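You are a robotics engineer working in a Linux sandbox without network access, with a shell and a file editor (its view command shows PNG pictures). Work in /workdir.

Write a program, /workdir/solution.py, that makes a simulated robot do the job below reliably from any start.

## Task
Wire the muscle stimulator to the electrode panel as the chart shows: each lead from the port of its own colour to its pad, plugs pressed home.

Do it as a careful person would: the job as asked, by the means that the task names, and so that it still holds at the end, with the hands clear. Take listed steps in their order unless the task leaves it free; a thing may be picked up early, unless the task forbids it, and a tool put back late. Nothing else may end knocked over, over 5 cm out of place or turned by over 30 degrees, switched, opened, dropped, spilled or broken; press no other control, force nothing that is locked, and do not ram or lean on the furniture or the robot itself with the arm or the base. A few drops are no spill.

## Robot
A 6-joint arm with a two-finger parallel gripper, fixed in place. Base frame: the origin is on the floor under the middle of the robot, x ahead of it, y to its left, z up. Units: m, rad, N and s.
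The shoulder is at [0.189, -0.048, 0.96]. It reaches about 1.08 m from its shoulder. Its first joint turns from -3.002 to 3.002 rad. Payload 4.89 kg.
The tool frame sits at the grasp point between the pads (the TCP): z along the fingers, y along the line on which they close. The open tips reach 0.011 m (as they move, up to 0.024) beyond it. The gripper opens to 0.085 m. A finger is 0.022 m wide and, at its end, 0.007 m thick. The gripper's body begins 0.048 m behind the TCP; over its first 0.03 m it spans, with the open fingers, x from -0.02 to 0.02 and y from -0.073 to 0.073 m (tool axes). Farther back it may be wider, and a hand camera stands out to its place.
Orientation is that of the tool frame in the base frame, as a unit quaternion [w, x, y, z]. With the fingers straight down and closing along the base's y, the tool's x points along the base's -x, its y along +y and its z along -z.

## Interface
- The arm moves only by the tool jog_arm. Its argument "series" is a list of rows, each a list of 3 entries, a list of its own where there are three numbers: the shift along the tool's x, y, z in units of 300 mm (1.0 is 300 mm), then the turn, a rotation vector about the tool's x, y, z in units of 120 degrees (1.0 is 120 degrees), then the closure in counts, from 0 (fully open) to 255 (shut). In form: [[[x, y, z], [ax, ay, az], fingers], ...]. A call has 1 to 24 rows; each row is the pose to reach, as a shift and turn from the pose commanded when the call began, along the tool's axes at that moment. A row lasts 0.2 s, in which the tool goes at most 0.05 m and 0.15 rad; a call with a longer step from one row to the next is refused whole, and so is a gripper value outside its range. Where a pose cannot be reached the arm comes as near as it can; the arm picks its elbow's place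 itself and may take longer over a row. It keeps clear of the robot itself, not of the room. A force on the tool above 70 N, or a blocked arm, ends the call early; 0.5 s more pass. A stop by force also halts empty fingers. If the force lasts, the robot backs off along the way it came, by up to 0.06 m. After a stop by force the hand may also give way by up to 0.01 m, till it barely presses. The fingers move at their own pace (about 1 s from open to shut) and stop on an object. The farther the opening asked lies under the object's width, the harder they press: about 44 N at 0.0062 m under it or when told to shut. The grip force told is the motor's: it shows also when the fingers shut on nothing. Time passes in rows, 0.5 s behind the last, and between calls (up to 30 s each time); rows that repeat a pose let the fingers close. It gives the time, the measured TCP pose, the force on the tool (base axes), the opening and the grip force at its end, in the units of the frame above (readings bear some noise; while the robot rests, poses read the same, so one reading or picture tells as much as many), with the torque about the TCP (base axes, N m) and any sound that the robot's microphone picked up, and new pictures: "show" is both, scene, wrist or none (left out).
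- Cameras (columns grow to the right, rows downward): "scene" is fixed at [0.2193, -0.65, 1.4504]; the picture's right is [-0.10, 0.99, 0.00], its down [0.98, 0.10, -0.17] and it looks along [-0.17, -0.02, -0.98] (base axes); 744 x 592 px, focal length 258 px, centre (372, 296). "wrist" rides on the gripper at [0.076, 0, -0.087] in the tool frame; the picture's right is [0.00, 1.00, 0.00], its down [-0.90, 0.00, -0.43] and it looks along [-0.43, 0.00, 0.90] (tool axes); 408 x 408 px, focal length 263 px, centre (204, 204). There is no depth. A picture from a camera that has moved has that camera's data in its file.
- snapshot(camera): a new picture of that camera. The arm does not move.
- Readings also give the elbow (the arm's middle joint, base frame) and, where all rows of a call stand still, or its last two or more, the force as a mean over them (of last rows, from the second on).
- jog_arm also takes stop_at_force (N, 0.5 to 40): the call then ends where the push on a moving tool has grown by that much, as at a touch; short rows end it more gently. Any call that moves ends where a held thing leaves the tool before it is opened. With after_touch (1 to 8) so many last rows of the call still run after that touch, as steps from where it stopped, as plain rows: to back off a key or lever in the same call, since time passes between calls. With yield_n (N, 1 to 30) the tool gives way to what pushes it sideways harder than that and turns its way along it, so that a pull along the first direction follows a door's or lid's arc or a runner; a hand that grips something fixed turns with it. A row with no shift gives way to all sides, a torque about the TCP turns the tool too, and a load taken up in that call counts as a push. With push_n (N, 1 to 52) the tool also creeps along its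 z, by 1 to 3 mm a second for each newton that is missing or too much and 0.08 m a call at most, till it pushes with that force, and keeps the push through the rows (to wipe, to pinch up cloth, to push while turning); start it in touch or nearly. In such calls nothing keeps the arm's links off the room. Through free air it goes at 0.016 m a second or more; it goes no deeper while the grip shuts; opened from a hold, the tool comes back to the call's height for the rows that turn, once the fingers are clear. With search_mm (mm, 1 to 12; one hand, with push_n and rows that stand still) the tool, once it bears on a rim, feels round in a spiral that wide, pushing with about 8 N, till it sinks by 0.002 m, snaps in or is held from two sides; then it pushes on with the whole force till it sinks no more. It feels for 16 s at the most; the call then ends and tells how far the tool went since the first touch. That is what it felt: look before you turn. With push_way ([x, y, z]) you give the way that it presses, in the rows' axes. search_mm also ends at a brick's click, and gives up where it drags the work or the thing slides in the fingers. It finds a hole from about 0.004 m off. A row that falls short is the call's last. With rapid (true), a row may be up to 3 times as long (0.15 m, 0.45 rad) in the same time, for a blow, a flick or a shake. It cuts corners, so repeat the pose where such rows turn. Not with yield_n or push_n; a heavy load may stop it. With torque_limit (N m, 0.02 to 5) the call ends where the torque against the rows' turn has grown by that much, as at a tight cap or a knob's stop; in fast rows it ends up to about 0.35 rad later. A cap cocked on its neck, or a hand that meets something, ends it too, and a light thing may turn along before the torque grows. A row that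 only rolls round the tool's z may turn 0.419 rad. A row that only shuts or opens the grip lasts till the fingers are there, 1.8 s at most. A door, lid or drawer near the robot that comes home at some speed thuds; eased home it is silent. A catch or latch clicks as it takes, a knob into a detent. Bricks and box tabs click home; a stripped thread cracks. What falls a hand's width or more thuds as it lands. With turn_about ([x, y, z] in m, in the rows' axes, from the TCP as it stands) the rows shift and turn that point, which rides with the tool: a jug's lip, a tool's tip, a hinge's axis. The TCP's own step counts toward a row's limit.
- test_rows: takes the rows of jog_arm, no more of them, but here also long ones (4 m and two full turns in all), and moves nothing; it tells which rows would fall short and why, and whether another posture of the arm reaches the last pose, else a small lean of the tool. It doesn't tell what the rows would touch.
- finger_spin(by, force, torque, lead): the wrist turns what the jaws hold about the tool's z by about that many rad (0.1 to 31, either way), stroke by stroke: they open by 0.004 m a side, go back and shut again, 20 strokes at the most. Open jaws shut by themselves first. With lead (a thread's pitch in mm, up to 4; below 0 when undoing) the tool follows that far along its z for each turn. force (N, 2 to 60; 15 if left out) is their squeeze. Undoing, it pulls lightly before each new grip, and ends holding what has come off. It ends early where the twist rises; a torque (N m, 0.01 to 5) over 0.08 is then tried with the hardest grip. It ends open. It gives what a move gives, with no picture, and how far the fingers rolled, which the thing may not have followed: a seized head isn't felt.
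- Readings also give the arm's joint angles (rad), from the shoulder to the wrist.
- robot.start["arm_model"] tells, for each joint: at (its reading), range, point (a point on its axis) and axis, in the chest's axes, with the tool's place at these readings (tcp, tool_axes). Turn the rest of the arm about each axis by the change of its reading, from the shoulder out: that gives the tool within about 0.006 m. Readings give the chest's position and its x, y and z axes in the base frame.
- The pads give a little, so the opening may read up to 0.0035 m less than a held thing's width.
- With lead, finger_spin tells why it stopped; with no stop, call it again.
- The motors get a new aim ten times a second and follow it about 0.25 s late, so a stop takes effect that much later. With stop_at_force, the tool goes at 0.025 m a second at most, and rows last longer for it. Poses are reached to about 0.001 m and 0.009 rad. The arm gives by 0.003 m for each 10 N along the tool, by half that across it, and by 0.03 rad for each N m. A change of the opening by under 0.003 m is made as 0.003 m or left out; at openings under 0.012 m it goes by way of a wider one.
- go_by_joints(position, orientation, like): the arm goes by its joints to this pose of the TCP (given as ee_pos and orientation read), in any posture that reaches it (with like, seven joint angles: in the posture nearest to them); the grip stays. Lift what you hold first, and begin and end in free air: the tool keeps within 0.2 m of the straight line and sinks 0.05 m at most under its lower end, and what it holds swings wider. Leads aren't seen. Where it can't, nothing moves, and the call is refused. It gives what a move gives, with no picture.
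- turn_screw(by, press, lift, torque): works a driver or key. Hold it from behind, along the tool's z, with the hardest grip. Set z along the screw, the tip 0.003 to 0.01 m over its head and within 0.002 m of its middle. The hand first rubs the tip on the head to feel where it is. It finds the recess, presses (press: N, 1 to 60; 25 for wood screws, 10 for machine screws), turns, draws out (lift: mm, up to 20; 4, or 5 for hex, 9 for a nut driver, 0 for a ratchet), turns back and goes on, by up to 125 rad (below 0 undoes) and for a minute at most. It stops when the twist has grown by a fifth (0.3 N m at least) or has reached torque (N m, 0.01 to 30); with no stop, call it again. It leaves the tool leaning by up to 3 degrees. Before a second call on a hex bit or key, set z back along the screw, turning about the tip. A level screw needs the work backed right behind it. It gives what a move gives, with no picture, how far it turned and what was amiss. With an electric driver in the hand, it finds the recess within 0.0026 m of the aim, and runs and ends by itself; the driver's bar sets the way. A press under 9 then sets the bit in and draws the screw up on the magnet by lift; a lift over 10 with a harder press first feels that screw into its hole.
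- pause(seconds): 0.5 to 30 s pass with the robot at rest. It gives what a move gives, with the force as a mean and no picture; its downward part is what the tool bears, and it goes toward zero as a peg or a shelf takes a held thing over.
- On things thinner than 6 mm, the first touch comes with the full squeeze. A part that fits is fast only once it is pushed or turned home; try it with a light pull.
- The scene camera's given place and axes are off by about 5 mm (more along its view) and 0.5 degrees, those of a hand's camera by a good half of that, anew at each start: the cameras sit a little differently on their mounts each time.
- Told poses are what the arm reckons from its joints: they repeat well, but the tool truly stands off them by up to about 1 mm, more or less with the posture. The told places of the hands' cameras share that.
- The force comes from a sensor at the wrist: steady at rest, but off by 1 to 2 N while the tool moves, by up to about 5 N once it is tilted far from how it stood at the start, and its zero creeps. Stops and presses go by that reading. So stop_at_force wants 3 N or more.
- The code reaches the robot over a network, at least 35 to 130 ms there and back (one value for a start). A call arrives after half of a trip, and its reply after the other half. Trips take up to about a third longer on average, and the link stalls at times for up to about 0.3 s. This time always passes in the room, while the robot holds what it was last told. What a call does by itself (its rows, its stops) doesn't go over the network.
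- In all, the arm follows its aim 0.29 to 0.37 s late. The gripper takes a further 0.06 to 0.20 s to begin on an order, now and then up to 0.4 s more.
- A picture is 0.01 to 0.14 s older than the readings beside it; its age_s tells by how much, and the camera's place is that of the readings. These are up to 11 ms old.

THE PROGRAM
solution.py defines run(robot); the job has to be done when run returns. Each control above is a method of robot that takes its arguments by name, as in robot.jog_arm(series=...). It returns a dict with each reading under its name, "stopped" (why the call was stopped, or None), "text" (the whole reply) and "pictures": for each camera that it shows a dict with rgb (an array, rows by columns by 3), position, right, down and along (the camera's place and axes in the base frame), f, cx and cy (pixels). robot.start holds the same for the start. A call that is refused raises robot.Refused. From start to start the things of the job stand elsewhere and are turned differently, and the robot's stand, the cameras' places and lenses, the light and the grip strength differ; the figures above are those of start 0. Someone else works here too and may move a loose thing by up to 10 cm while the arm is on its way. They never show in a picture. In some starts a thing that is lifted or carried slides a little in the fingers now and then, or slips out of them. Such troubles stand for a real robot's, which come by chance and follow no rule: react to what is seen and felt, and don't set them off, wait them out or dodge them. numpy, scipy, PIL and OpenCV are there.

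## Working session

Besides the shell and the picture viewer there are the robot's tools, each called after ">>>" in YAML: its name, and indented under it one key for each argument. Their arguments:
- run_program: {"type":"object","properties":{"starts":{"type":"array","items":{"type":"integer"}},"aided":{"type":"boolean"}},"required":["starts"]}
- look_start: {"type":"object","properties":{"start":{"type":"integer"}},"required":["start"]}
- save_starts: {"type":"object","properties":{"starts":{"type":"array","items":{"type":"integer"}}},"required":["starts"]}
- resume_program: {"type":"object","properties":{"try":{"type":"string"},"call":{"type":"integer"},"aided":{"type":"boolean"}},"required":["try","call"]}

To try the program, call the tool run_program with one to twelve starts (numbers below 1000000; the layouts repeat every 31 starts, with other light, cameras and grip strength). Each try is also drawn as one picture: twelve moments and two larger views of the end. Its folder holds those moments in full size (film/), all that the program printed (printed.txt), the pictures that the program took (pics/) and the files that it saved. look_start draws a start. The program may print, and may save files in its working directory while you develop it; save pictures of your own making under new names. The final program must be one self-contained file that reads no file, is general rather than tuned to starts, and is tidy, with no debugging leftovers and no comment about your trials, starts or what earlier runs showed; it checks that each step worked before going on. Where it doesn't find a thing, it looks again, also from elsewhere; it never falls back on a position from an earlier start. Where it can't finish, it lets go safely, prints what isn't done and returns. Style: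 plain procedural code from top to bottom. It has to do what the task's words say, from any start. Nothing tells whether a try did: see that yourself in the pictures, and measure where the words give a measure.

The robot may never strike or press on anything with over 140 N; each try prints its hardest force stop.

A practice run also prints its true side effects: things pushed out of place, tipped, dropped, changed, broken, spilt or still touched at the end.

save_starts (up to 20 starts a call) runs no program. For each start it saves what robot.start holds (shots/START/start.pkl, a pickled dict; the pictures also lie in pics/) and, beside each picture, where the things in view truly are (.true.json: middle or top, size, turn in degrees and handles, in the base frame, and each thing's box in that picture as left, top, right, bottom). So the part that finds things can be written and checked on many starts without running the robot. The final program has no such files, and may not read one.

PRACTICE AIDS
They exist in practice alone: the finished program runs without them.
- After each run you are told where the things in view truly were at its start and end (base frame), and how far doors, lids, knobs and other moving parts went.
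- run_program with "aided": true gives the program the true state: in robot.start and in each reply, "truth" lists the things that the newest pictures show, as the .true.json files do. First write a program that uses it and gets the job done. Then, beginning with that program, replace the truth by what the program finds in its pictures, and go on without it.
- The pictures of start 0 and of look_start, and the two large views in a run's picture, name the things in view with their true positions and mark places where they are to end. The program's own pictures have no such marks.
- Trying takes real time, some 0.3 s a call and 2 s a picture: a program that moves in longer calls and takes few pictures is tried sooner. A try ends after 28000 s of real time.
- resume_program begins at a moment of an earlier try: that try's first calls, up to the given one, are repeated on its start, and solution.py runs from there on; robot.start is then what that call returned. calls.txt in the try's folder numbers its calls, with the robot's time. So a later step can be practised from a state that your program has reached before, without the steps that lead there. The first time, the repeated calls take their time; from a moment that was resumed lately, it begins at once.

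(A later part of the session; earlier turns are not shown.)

View /workdir/v/m0.png

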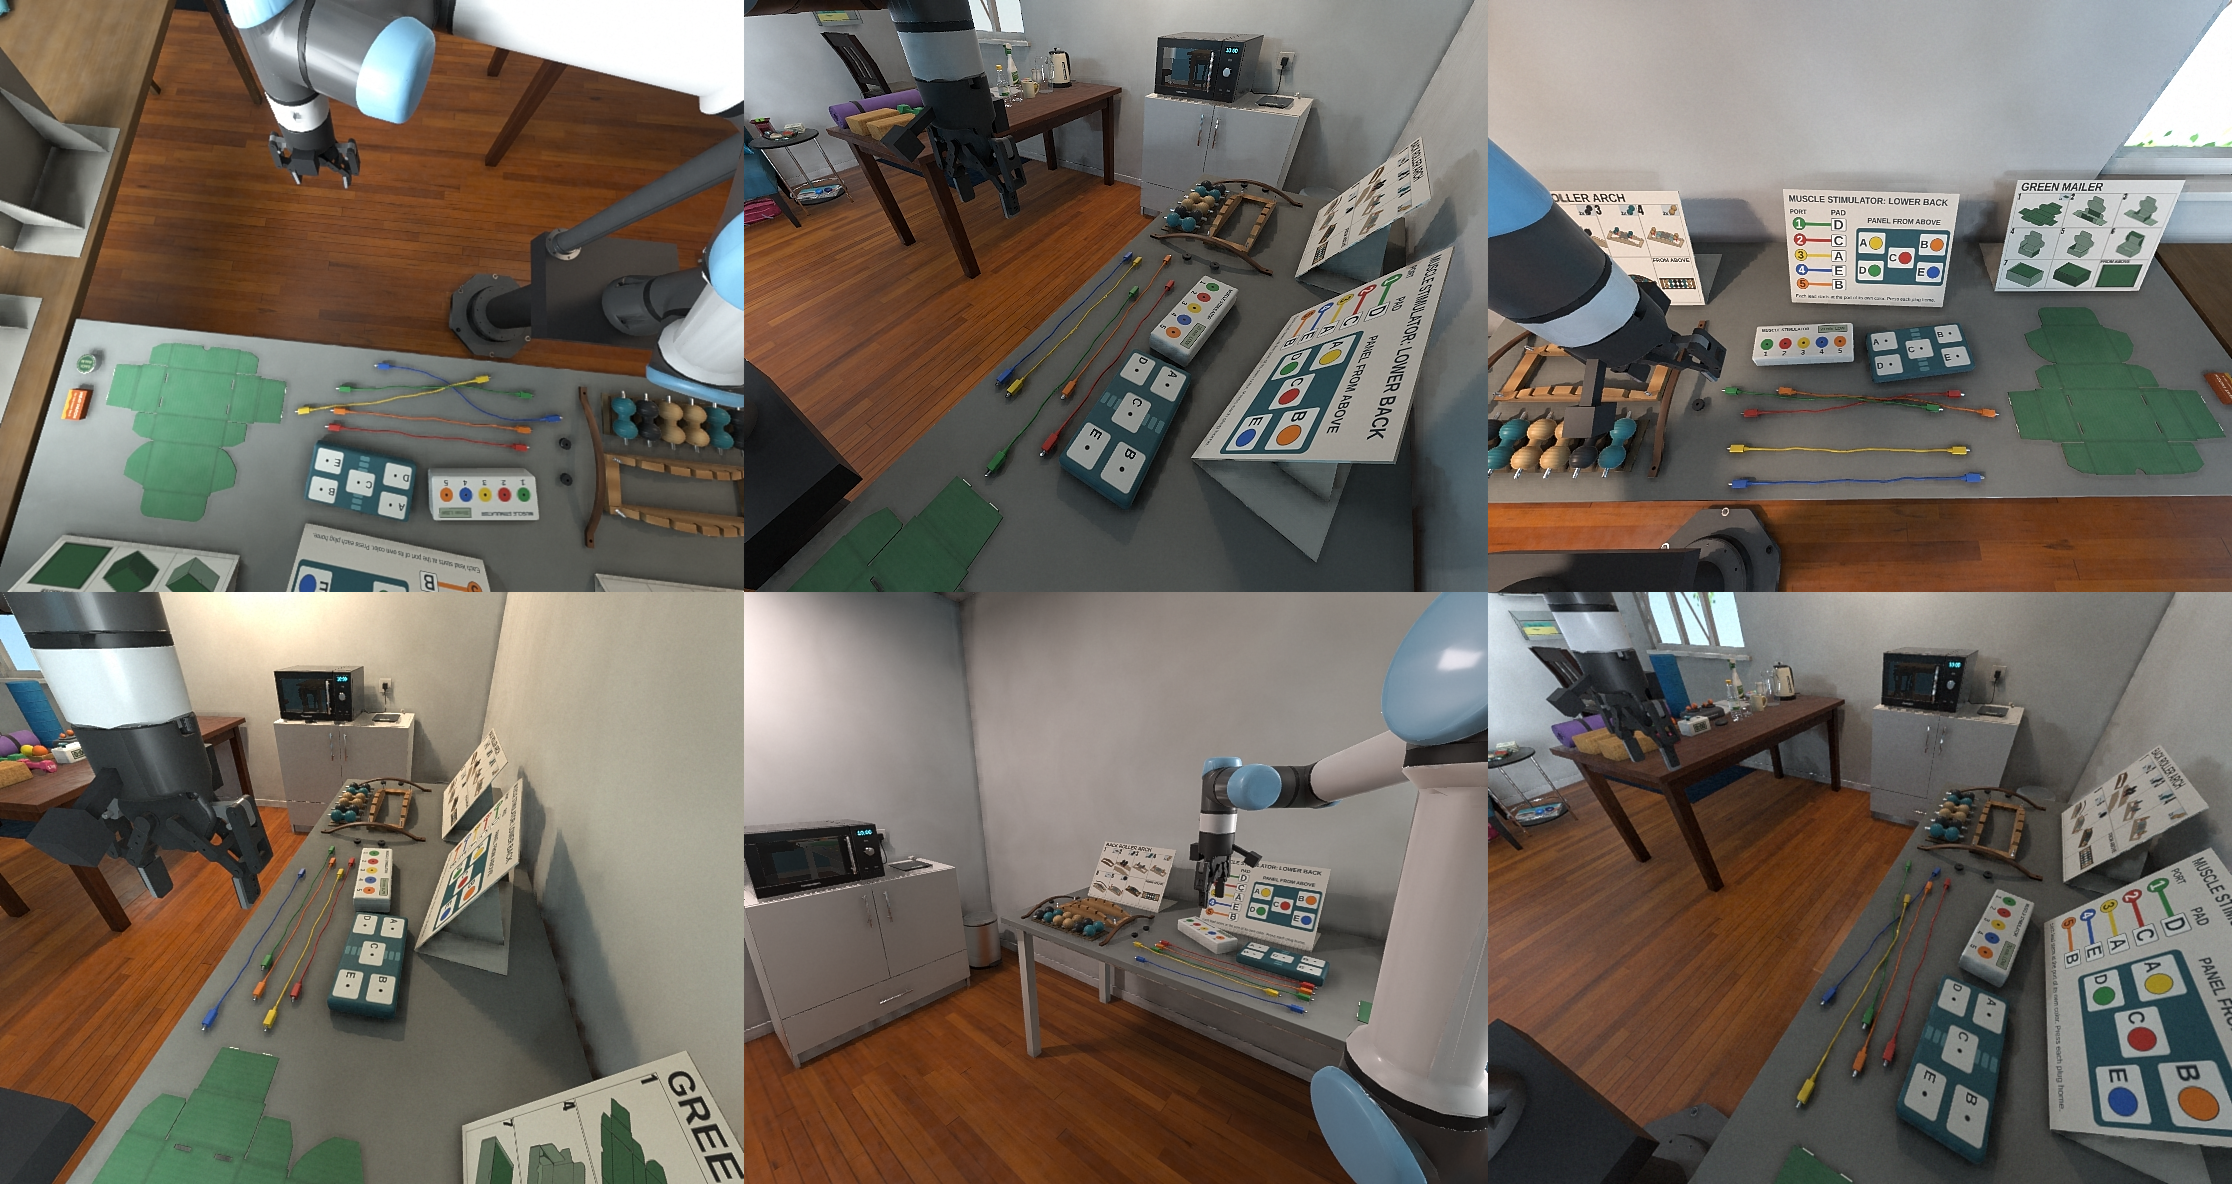

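View /workdir/v/m6.png

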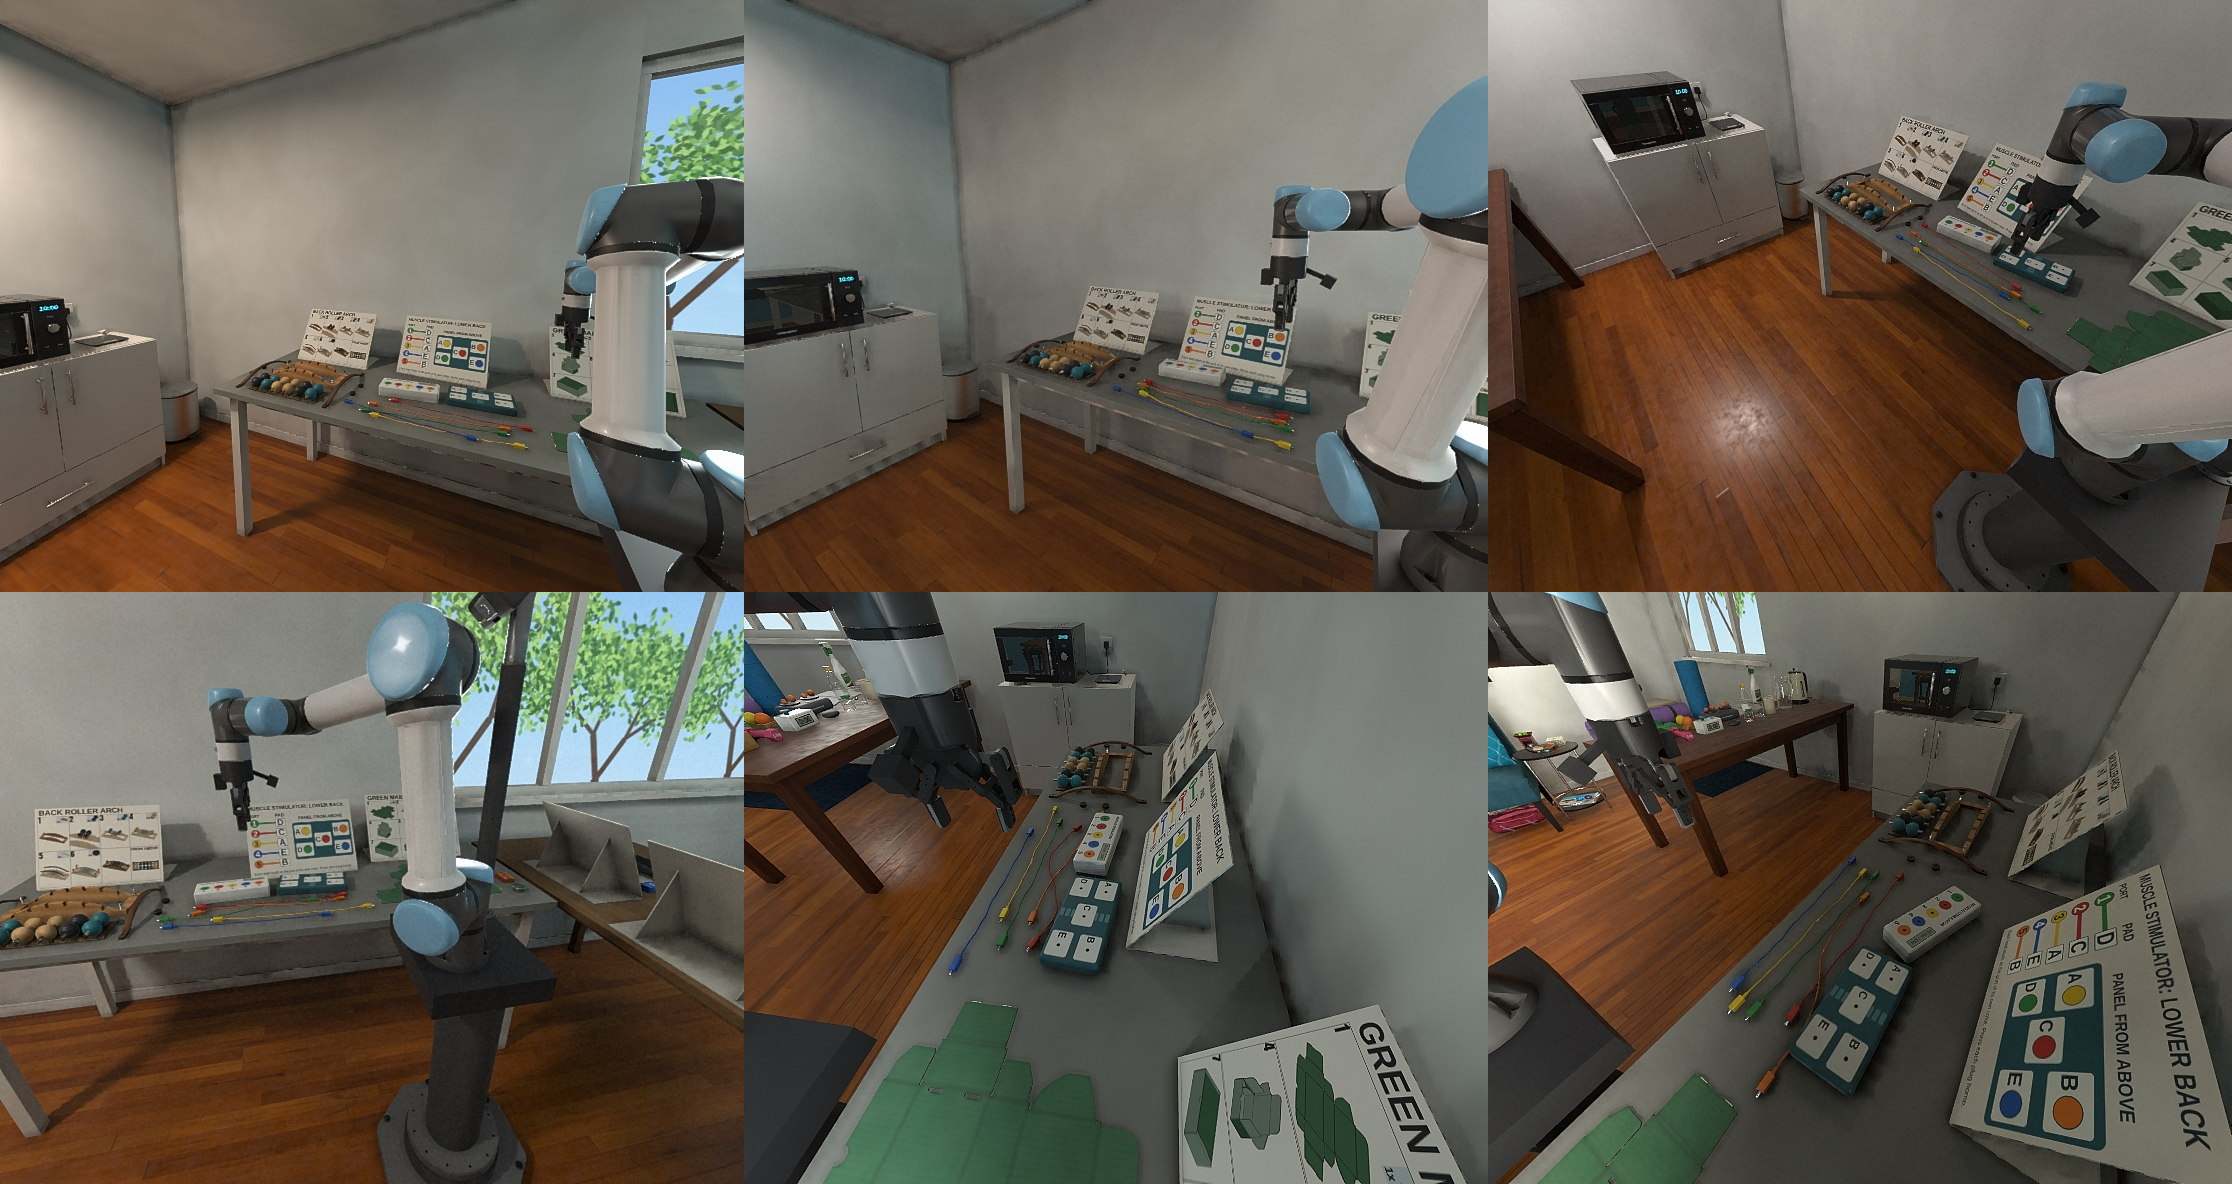

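View /workdir/v/m12.png

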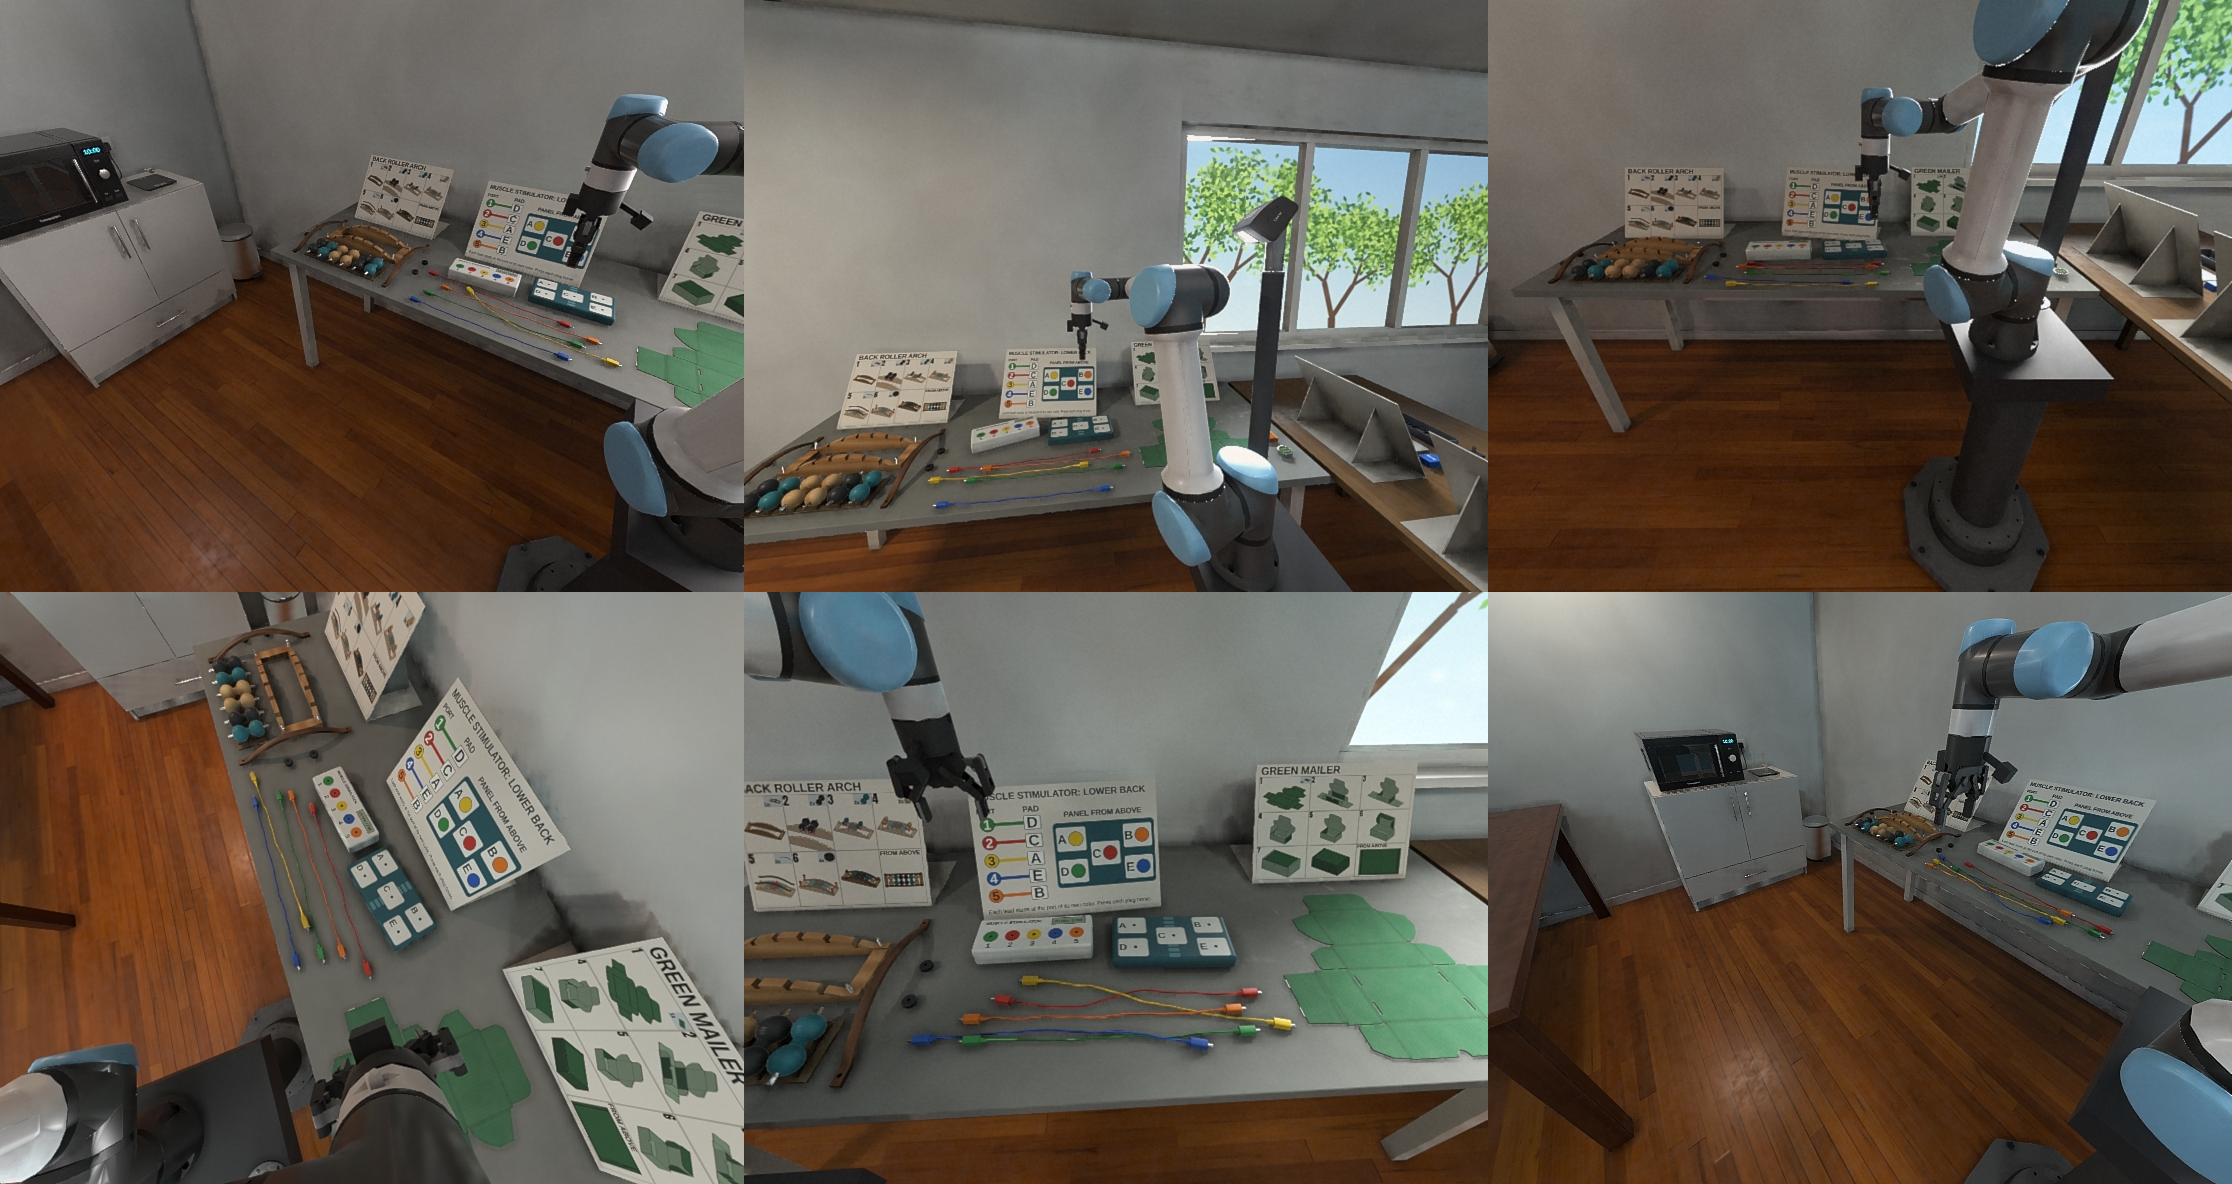

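View /workdir/v/m18.png

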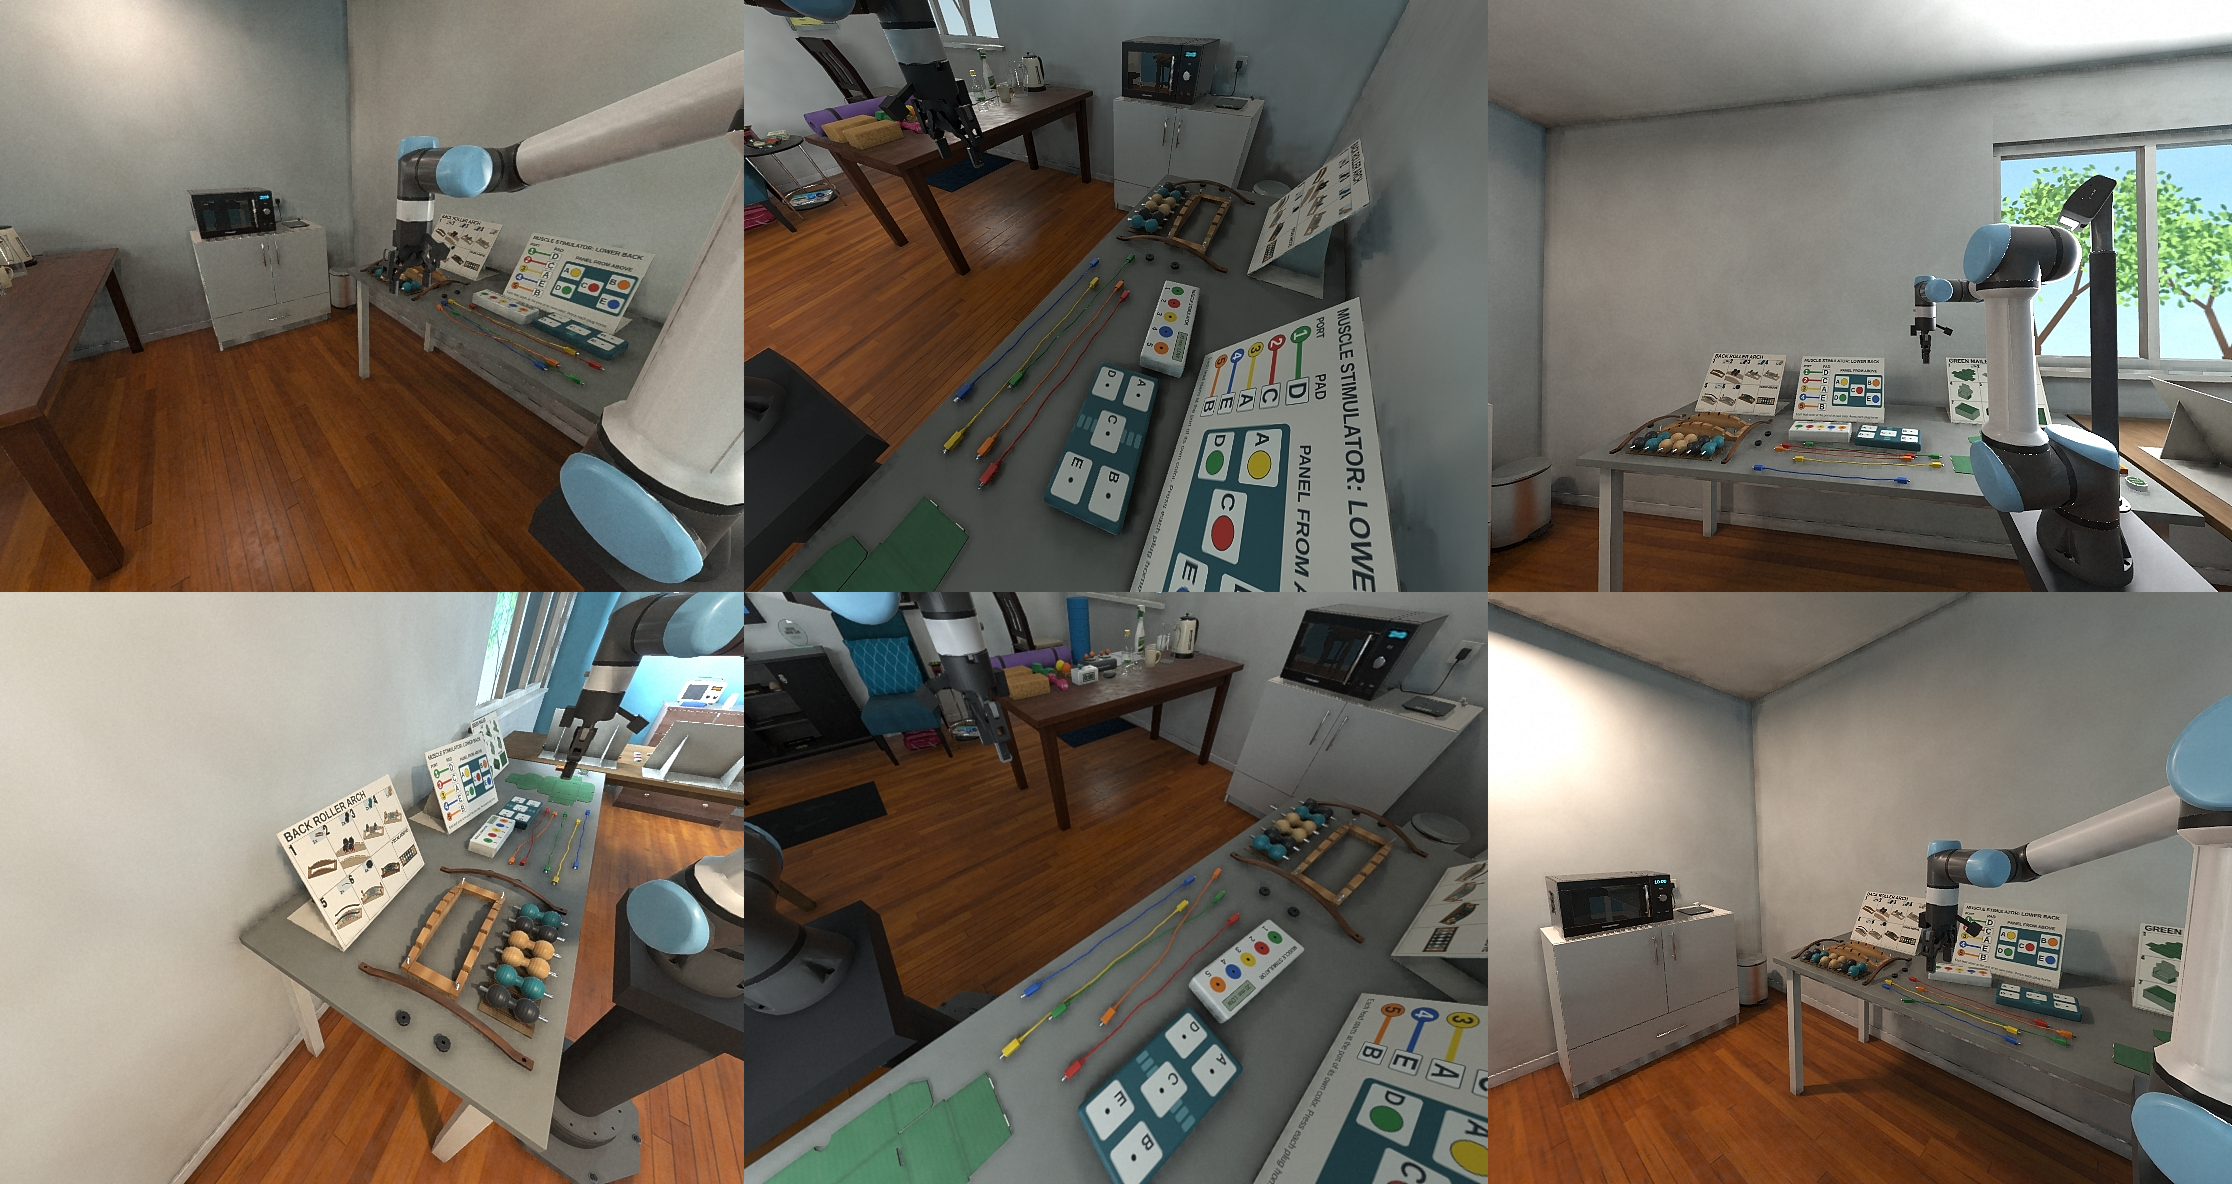

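View /workdir/v/m24.png

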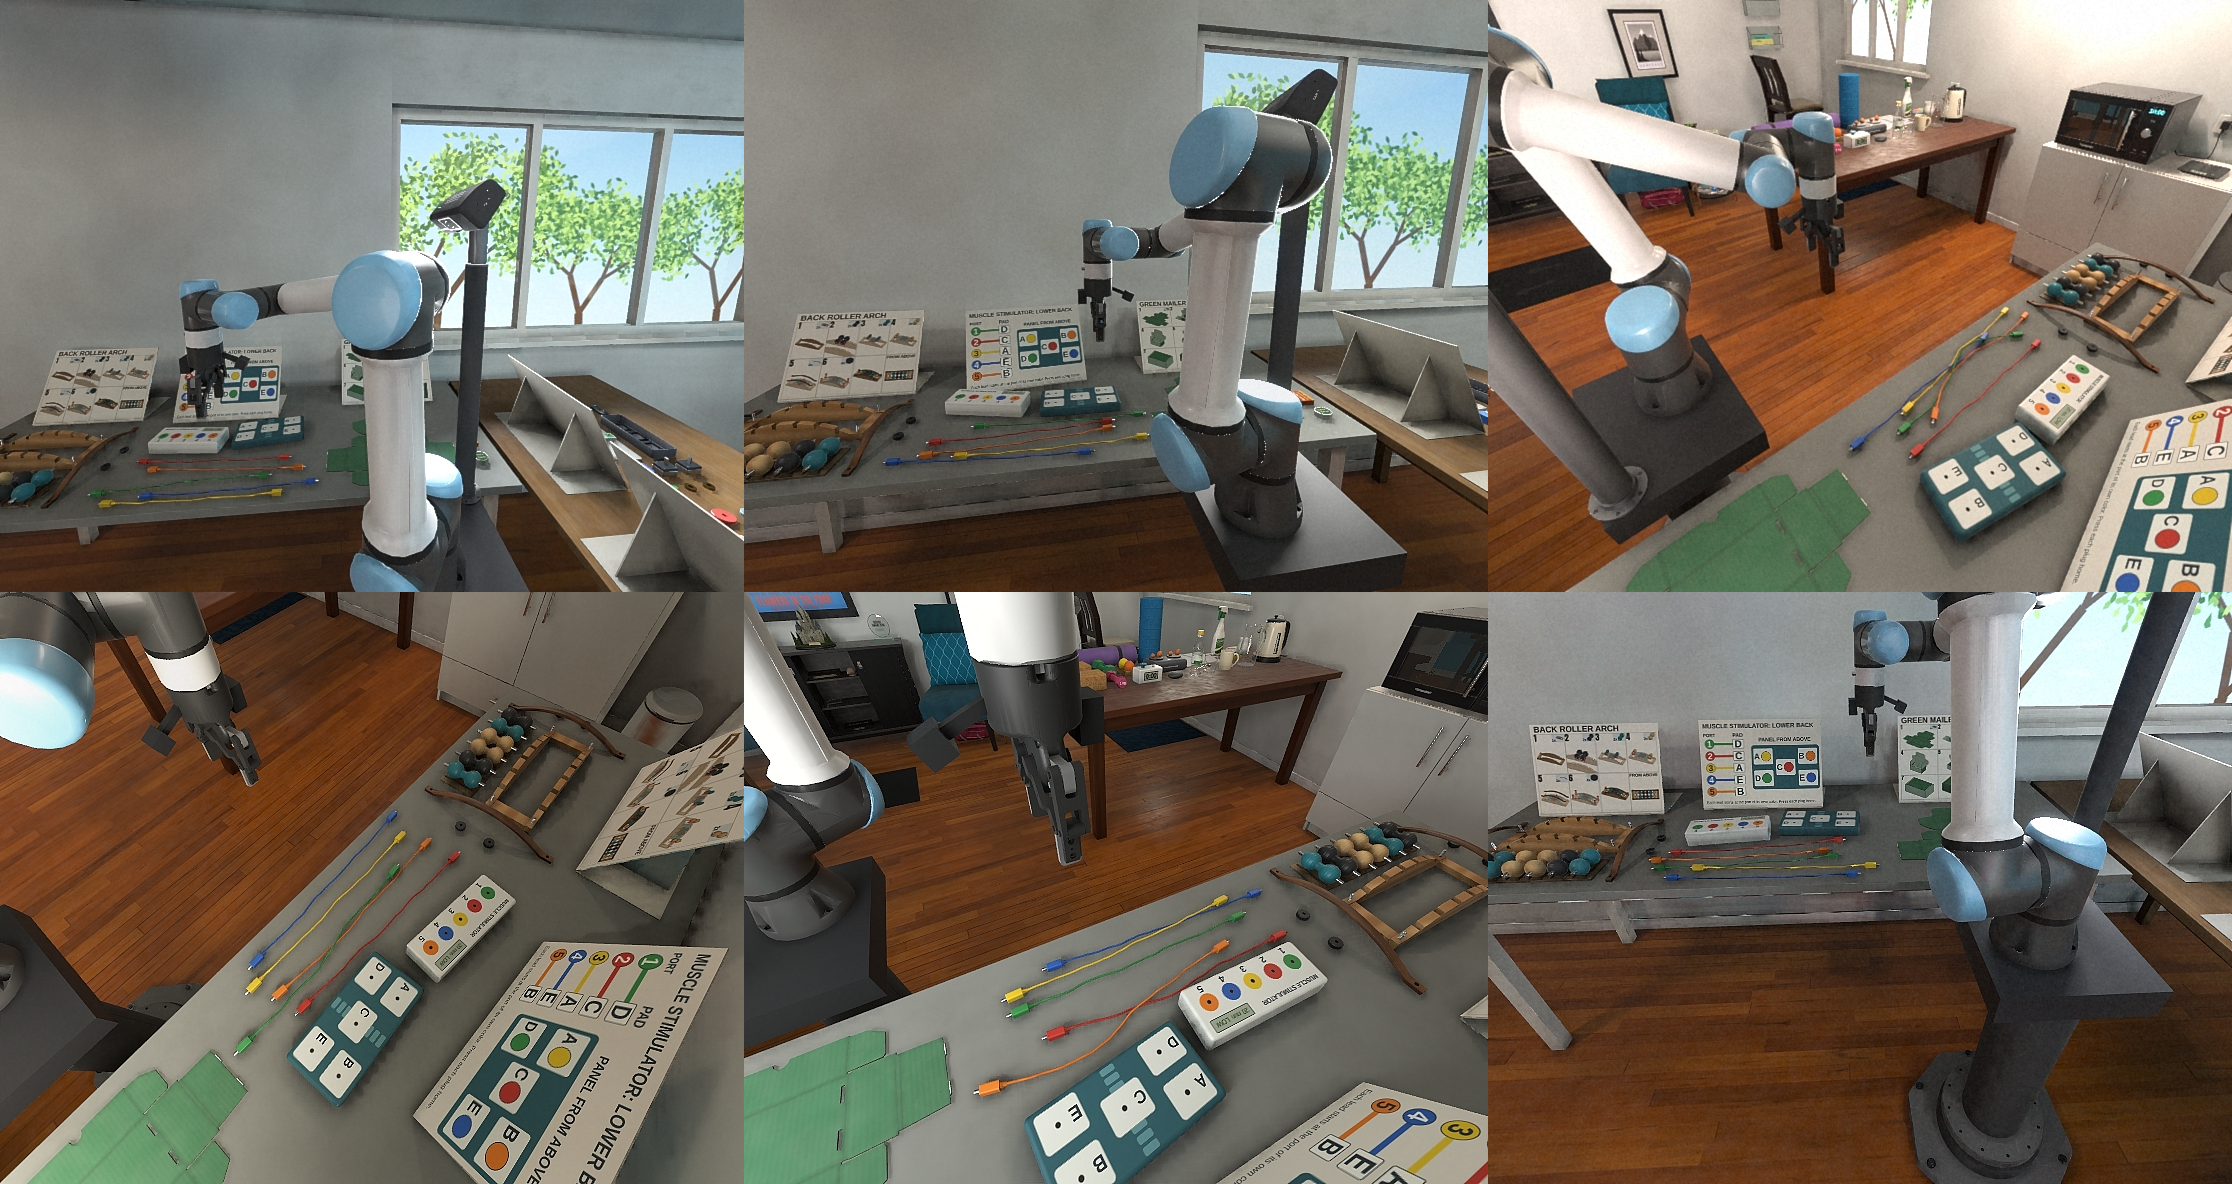

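```bash
cd /workdir; python3 -c "
import pickle,json,numpy as np,collections
c=collections.Counter()
for s in range(31):
    for cam in ('scene','wrist'):
        t=json.load(open(f'shots/{s}/pics/000_{cam}.true.json'))
        for x in t['things']: c[x['name']]+=1
        for k in t: c['key '+k]+=1
print(c)
for s in (1,5,21):
    d=pickle.load(open(f'shots/{s}/start.pkl','rb')); print(d['arm_model']); print(d['joint angles'])
from PIL import Image
a=Image.open('shots/28/pics/000_scene.png').crop((200,280,620,592)).resize((1260,936),Image.LANCZOS); a.save('v/a.png')
"
```

```text
Counter({'yellow plug': 122, 'green plug': 122, 'blue plug': 120, 'orange plug': 120, 'red plug': 120, 'blue lead': 62, 'yellow lead': 62, 'green lead': 62, 'orange lead': 62, 'red lead': 62, 'key time_s': 62, 'key things': 62, 'back electrode panel': 16, 'green mailer left inner wall': 10, 'black thumb nut': 6, 'muscle stimulator': 6, 'green mailer left back ear': 2, 'curved keeper rail': 2, 'teal roller': 2, 'black roller': 2, 'green mailer left lid wing': 2})
{'at': [-0.81455, 0.00367, 0.0, 1.74376, 1.74707, 1.57062, -0.8142], 'range': [[-2.96706, 2.96706], [-1.65806, 1.95477], [0.0, 0.0], [0.03491, 2.86234], [-1.15192, 4.76475], [-2.96706, 2.96706], [-3.05433, 3.05433]], 'point': [[0.06, 0.0, 0.0], [0.1604, 0.0947, 0.0], [0.1604, 0.0947, 0.0], [0.0662, 0.0037, 0.425], [0.331, -0.2771, 0.3561], [0.4234, -0.1899, 0.3561], [0.492, -0.2626, 0.2561]], 'axis': [[0.0, 0.0, 1.0], [0.7274, 0.6862, 0.0], [0.0, 0.0, 0.0], [0.7274, 0.6862, 0.0], [-0.7274, -0.6862, 0.0], [-0.6862, 0.7274, 0.0003], [-0.0001, 0.0004, -1.0]], 'slides': [False, False, False, False, False, False, False], 'tcp': [0.492, -0.2626, 0.114], 'tool_axes': [[-1.0, 0.0003, 0.0001], [0.0003, 1.0, 0.0004], [-0.0001, 0.0004, -1.0]]}
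[-0.815, 0.003, 0.0, 1.744, 1.747, 1.571, -0.815]
{'at': [-0.1487, -0.01693, 0.0, 1.69978, 1.68354, 1.57202, -0.148], 'range': [[-2.96706, 2.96706], [-1.65806, 1.95477], [0.0, 0.0], [0.03491, 2.86234], [-1.15192, 4.76475], [-2.96706, 2.96706], [-3.05433, 3.05433]], 'point': [[0.06, 0.0, 0.0], [0.0804, 0.1365, 0.0], [0.0804, 0.1365, 0.0], [0.054, 0.008, 0.4249], [0.4392, -0.0497, 0.3811], [0.458, 0.0759, 0.3811], [0.5569, 0.061, 0.2811]], 'axis': [[0.0, 0.0, 1.0], [0.1481, 0.989, 0.0], [0.0, 0.0, 0.0], [0.1481, 0.989, 0.0], [-0.1481, -0.989, 0.0], [-0.989, 0.1481, -0.0006], [0.0004, -0.0013, -1.0]], 'slides': [False, False, False, False, False, False, False], 'tcp': [0.557, 0.0608, 0.1391], 'tool_axes': [[-1.0, 0.0006, -0.0004], [0.0006, 1.0, -0.0013], [0.0004, -0.0013, -1.0]]}
[-0.148, -0.017, 0.0, 1.7, 1.684, 1.573, -0.148]
{'at': [-0.82659, -0.2913, 0.0, 2.00189, 1.71112, 1.57219, -0.82694], 'range': [[-2.96706, 2.96706], [-1.65806, 1.95477], [0.0, 0.0], [0.03491, 2.86234], [-1.15192, 4.76475], [-2.96706, 2.96706], [-3.05433, 3.05433]], 'point': [[0.06, 0.0, 0.0], [0.1615, 0.0935, 0.0], [0.1615, 0.0935, 0.0], [-0.0175, 0.0945, 0.4071], [0.2454, -0.191, 0.3525], [0.3388, -0.105, 0.3525], [0.4065, -0.1787, 0.2525]], 'axis': [[0.0, 0.0, 1.0], [0.7356, 0.6774, 0.0], [0.0, 0.0, 0.0], [0.7356, 0.6774, 0.0], [-0.7356, -0.6774, 0.0], [-0.6774, 0.7356, -0.0006], [-0.0007, -0.0014, -1.0]], 'slides': [False, False, False, False, False, False, False], 'tcp': [0.4064, -0.1789, 0.1105], 'tool_axes': [[-1.0, -0.0004, 0.0007], [-0.0004, 1.0, -0.0014], [-0.0007, -0.0014, -1.0]]}
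[-0.827, -0.291, 0.0, 2.002, 1.71, 1.573, -0.827]
```

View /workdir/v/a.png

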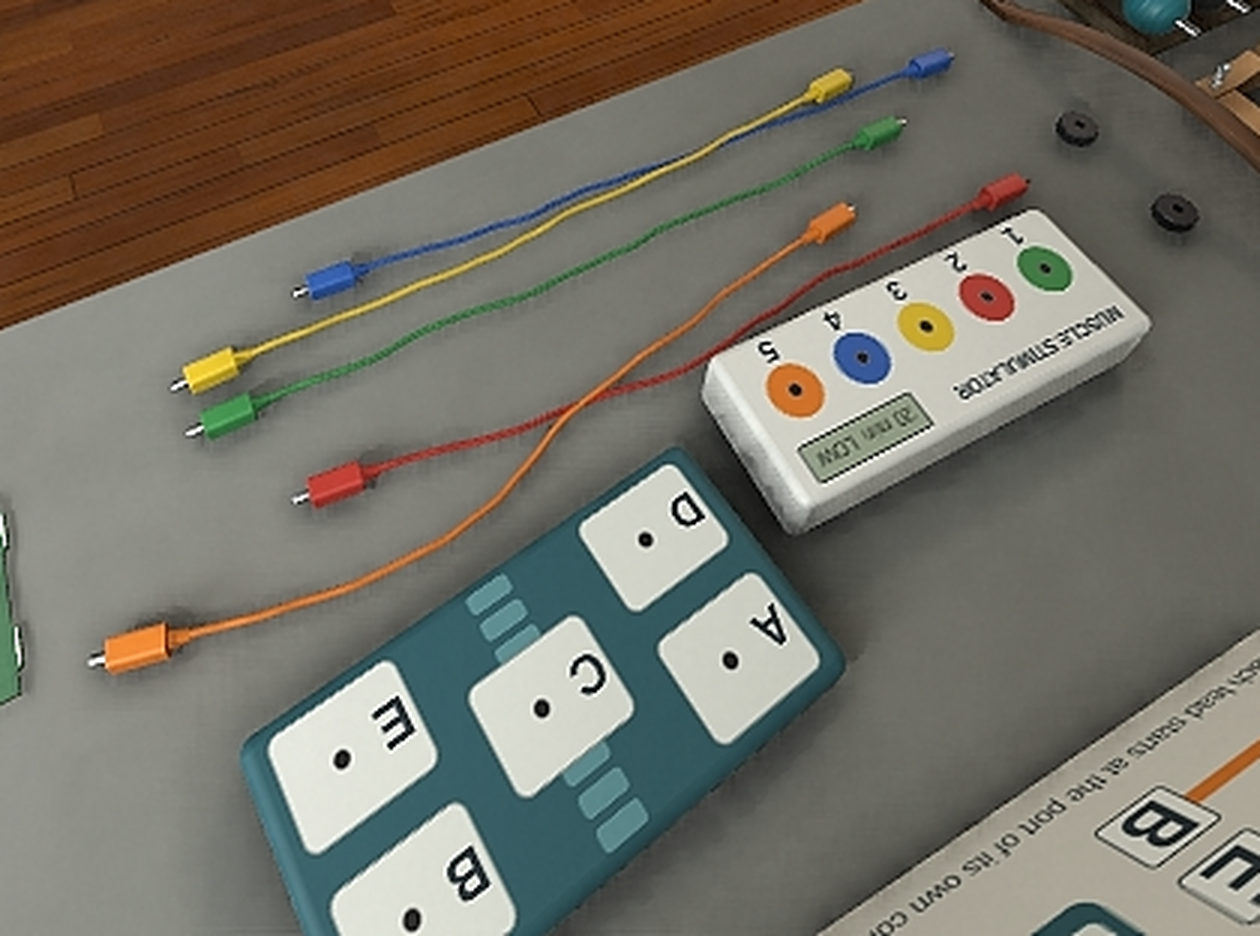

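>>> look_start:
  start: 16

```text
clock: 0.0
ee_pos: [0.5755, -0.2599, 1.0408]
orientation: [0.0, -0.001, 1.0, -0.001]
force: [0.0, 0.0, 0.0]
moment: [0.0, 0.0, 0.0]
finger_gap: 0.0852
grip_force: 0.0
joint angles: [-0.702, 0.192, 0.0, 1.623, 1.815, 1.573, -0.702]
elbow: [0.1259, -0.047, 1.3772]
chest position: [0.0, -0.0001, 0.96]
chest axes: [[1.0, 0.0004, 0.0], [-0.0004, 1.0, 0.0], [0.0, 0.0, 1.0]]
pictures: runs/003_start16/pics/000_scene.png, runs/003_start16/pics/000_wrist.png
```

```bash
cd /workdir; python3 -c "
import pickle,json,numpy as np,collections
for s in range(31):
    t=json.load(open(f'shots/{s}/pics/000_scene.true.json'))
    for x in t['things']:
        if x['name'] in ('back electrode panel','muscle stimulator'): print(s,x)
"
```

```text
1 {'name': 'back electrode panel', 'centre': [0.466, -0.523, 0.756], 'size': [0.25, 0.125, 0.032], 'yaw': -178.0, 'tilt': 0, 'foot_top_z': [0.74, 0.772], 'box': [315, 349, 448, 510]}
9 {'name': 'muscle stimulator', 'centre': [0.639, -0.555, 0.762], 'size': [0.24, 0.09, 0.045], 'yaw': -175.0, 'tilt': 0, 'foot_top_z': [0.74, 0.785], 'box': [194, 284, 270, 313]}
10 {'name': 'back electrode panel', 'centre': [0.453, -0.526, 0.756], 'size': [0.25, 0.125, 0.032], 'yaw': 176.0, 'tilt': 0, 'foot_top_z': [0.74, 0.772], 'box': [295, 283, 378, 384]}
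12 {'name': 'back electrode panel', 'centre': [0.344, -0.595, 0.756], 'size': [0.25, 0.125, 0.032], 'yaw': -176.0, 'tilt': 0, 'foot_top_z': [0.74, 0.772], 'box': [528, 278, 616, 326]}
13 {'name': 'back electrode panel', 'centre': [0.41, -0.554, 0.756], 'size': [0.25, 0.125, 0.032], 'yaw': -177.0, 'tilt': 0, 'foot_top_z': [0.74, 0.772], 'box': [304, 415, 370, 446]}
16 {'name': 'muscle stimulator', 'centre': [0.545, -0.357, 0.762], 'size': [0.24, 0.09, 0.045], 'yaw': -89.0, 'tilt': 0, 'foot_top_z': [0.74, 0.785], 'box': [228, 323, 349, 372]}
20 {'name': 'back electrode panel', 'centre': [0.468, -0.519, 0.756], 'size': [0.25, 0.125, 0.032], 'yaw': 177.0, 'tilt': 0, 'foot_top_z': [0.74, 0.772], 'box': [366, 425, 433, 452]}
21 {'name': 'muscle stimulator', 'centre': [0.555, -0.36, 0.762], 'size': [0.24, 0.09, 0.045], 'yaw': -92.0, 'tilt': 0, 'foot_top_z': [0.74, 0.785], 'box': [468, 223, 515, 266]}
25 {'name': 'back electrode panel', 'centre': [0.36, -0.525, 0.756], 'size': [0.25, 0.125, 0.032], 'yaw': 180.0, 'tilt': 0, 'foot_top_z': [0.74, 0.772], 'box': [296, 386, 377, 417]}
28 {'name': 'back electrode panel', 'centre': [0.463, -0.561, 0.756], 'size': [0.25, 0.125, 0.032], 'yaw': -173.0, 'tilt': 0, 'foot_top_z': [0.74, 0.772], 'box': [280, 429, 482, 592]}
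29 {'name': 'back electrode panel', 'centre': [0.478, -0.605, 0.756], 'size': [0.25, 0.125, 0.032], 'yaw': 176.0, 'tilt': 0, 'foot_top_z': [0.74, 0.772], 'box': [290, 219, 372, 244]}
```

```bash
cd /workdir; cat > lib.py <<'EOF'
import numpy as np, pickle, time, os
from scipy.spatial.transform import Rotation as Rot
UP=np.array([0,0,1.0])
def unit(v):
    v=np.asarray(v,float); return v/np.linalg.norm(v)
def pose(r):
    w,x,y,z=r['orientation']; return np.array(r['ee_pos'],float), Rot.from_quat([x,y,z,w]).as_matrix()
def frame(z,x):
    z=unit(z); x=unit(np.asarray(x,float)-z*np.dot(x,z)); return np.column_stack([x,np.cross(z,x),z])
class B:
    def __init__(s,robot):
        s.robot=robot; s.r=robot.start; s.grip=0; s.log=[]; s.t0=time.time()
    def jog(s,rows,**k):
        s.r=s.robot.jog_arm(series=rows,**k); return s.r
    def move(s,p,R,grip=None,step=0.04,turn=0.13,hold=1,**k):
        if grip is not None: s.grip=grip
        while True:
            p0,R0=pose(s.r)
            d=R0.T@(p-p0); w=Rot.from_matrix(R0.T@R).as_rotvec()
            n=max(1,int(np.ceil(max(np.linalg.norm(d)/step,np.linalg.norm(w)/turn))))
            m=min(n,24-hold)
            rows=[[list(d*i/n/0.3),list(w*i/n/np.radians(120)),s.grip] for i in range(1,m+1)]
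            if m==n: rows+= [rows[-1]]*hold
            s.jog(rows,**k)
            if s.r['stopped']: print('STOP',s.r['stopped']); return s.r
            if m==n: return s.r
    def snap(s,cam='wrist',tag=''):
        r=s.robot.snapshot(camera=cam)
        s.log.append(dict(tag=tag,r=s.r,snap=r))
        return r['pictures'][cam]
    def save(s,name='log.pkl'):
        pickle.dump(s.log,open(name,'wb'))
CAM_P=np.array([0.076,0,-0.087]); a=np.arcsin(0.4305)
CAM_R=np.array([[0,1,0],[-np.cos(a),0,-np.sin(a)],[-np.sin(a),0,np.cos(a)]]).T
def cam_pose(eye,along,down):
    along=unit(along); down=unit(np.asarray(down,float)-along*np.dot(down,along)); C=np.column_stack([np.cross(down,along),down,along])
    R=C@CAM_R.T; return np.asarray(eye)-R@CAM_P,R
EOF
cat > solution.py <<'EOF'
import sys,os; sys.path.insert(0,'/workdir')
from lib import *
def run(robot):
    print(os.getcwd(), [x for x in dir(robot) if not x.startswith('_')])
    b=B(robot)
    for eye,along in [((0.40,-0.5,1.2),(0.0,0,-1)),((0.50,-0.357,1.02),(0.1,0,-1)),((0.50,-0.62,1.02),(0.1,0,-1)),((0.36,-0.3,0.98),(0,0,-1)),((0.36,-0.7,0.98),(0,0,-1)),((0.4,-0.5,1.05),(1,0,-0.6))]:
        p,R=cam_pose(eye,along,(-1,0,0))
        t=time.time()
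        r=b.move(p,R); print(p.round(4),pose(r)[0],Rot.from_matrix(R.T@pose(r)[1]).as_rotvec(),time.time()-t); 
        t=time.time(); b.snap(); print(time.time()-t)
    print(r['text']); print(b.log[-1]['snap']['text']); print(b.log[-1]['snap'].keys())
    print(robot.test_rows(series=[[[0,0,-0.3],[0,0,0],0],[[0,0,-4],[0,0,0],0]]))
    b.save()
EOF
```

```text
(no output)
```

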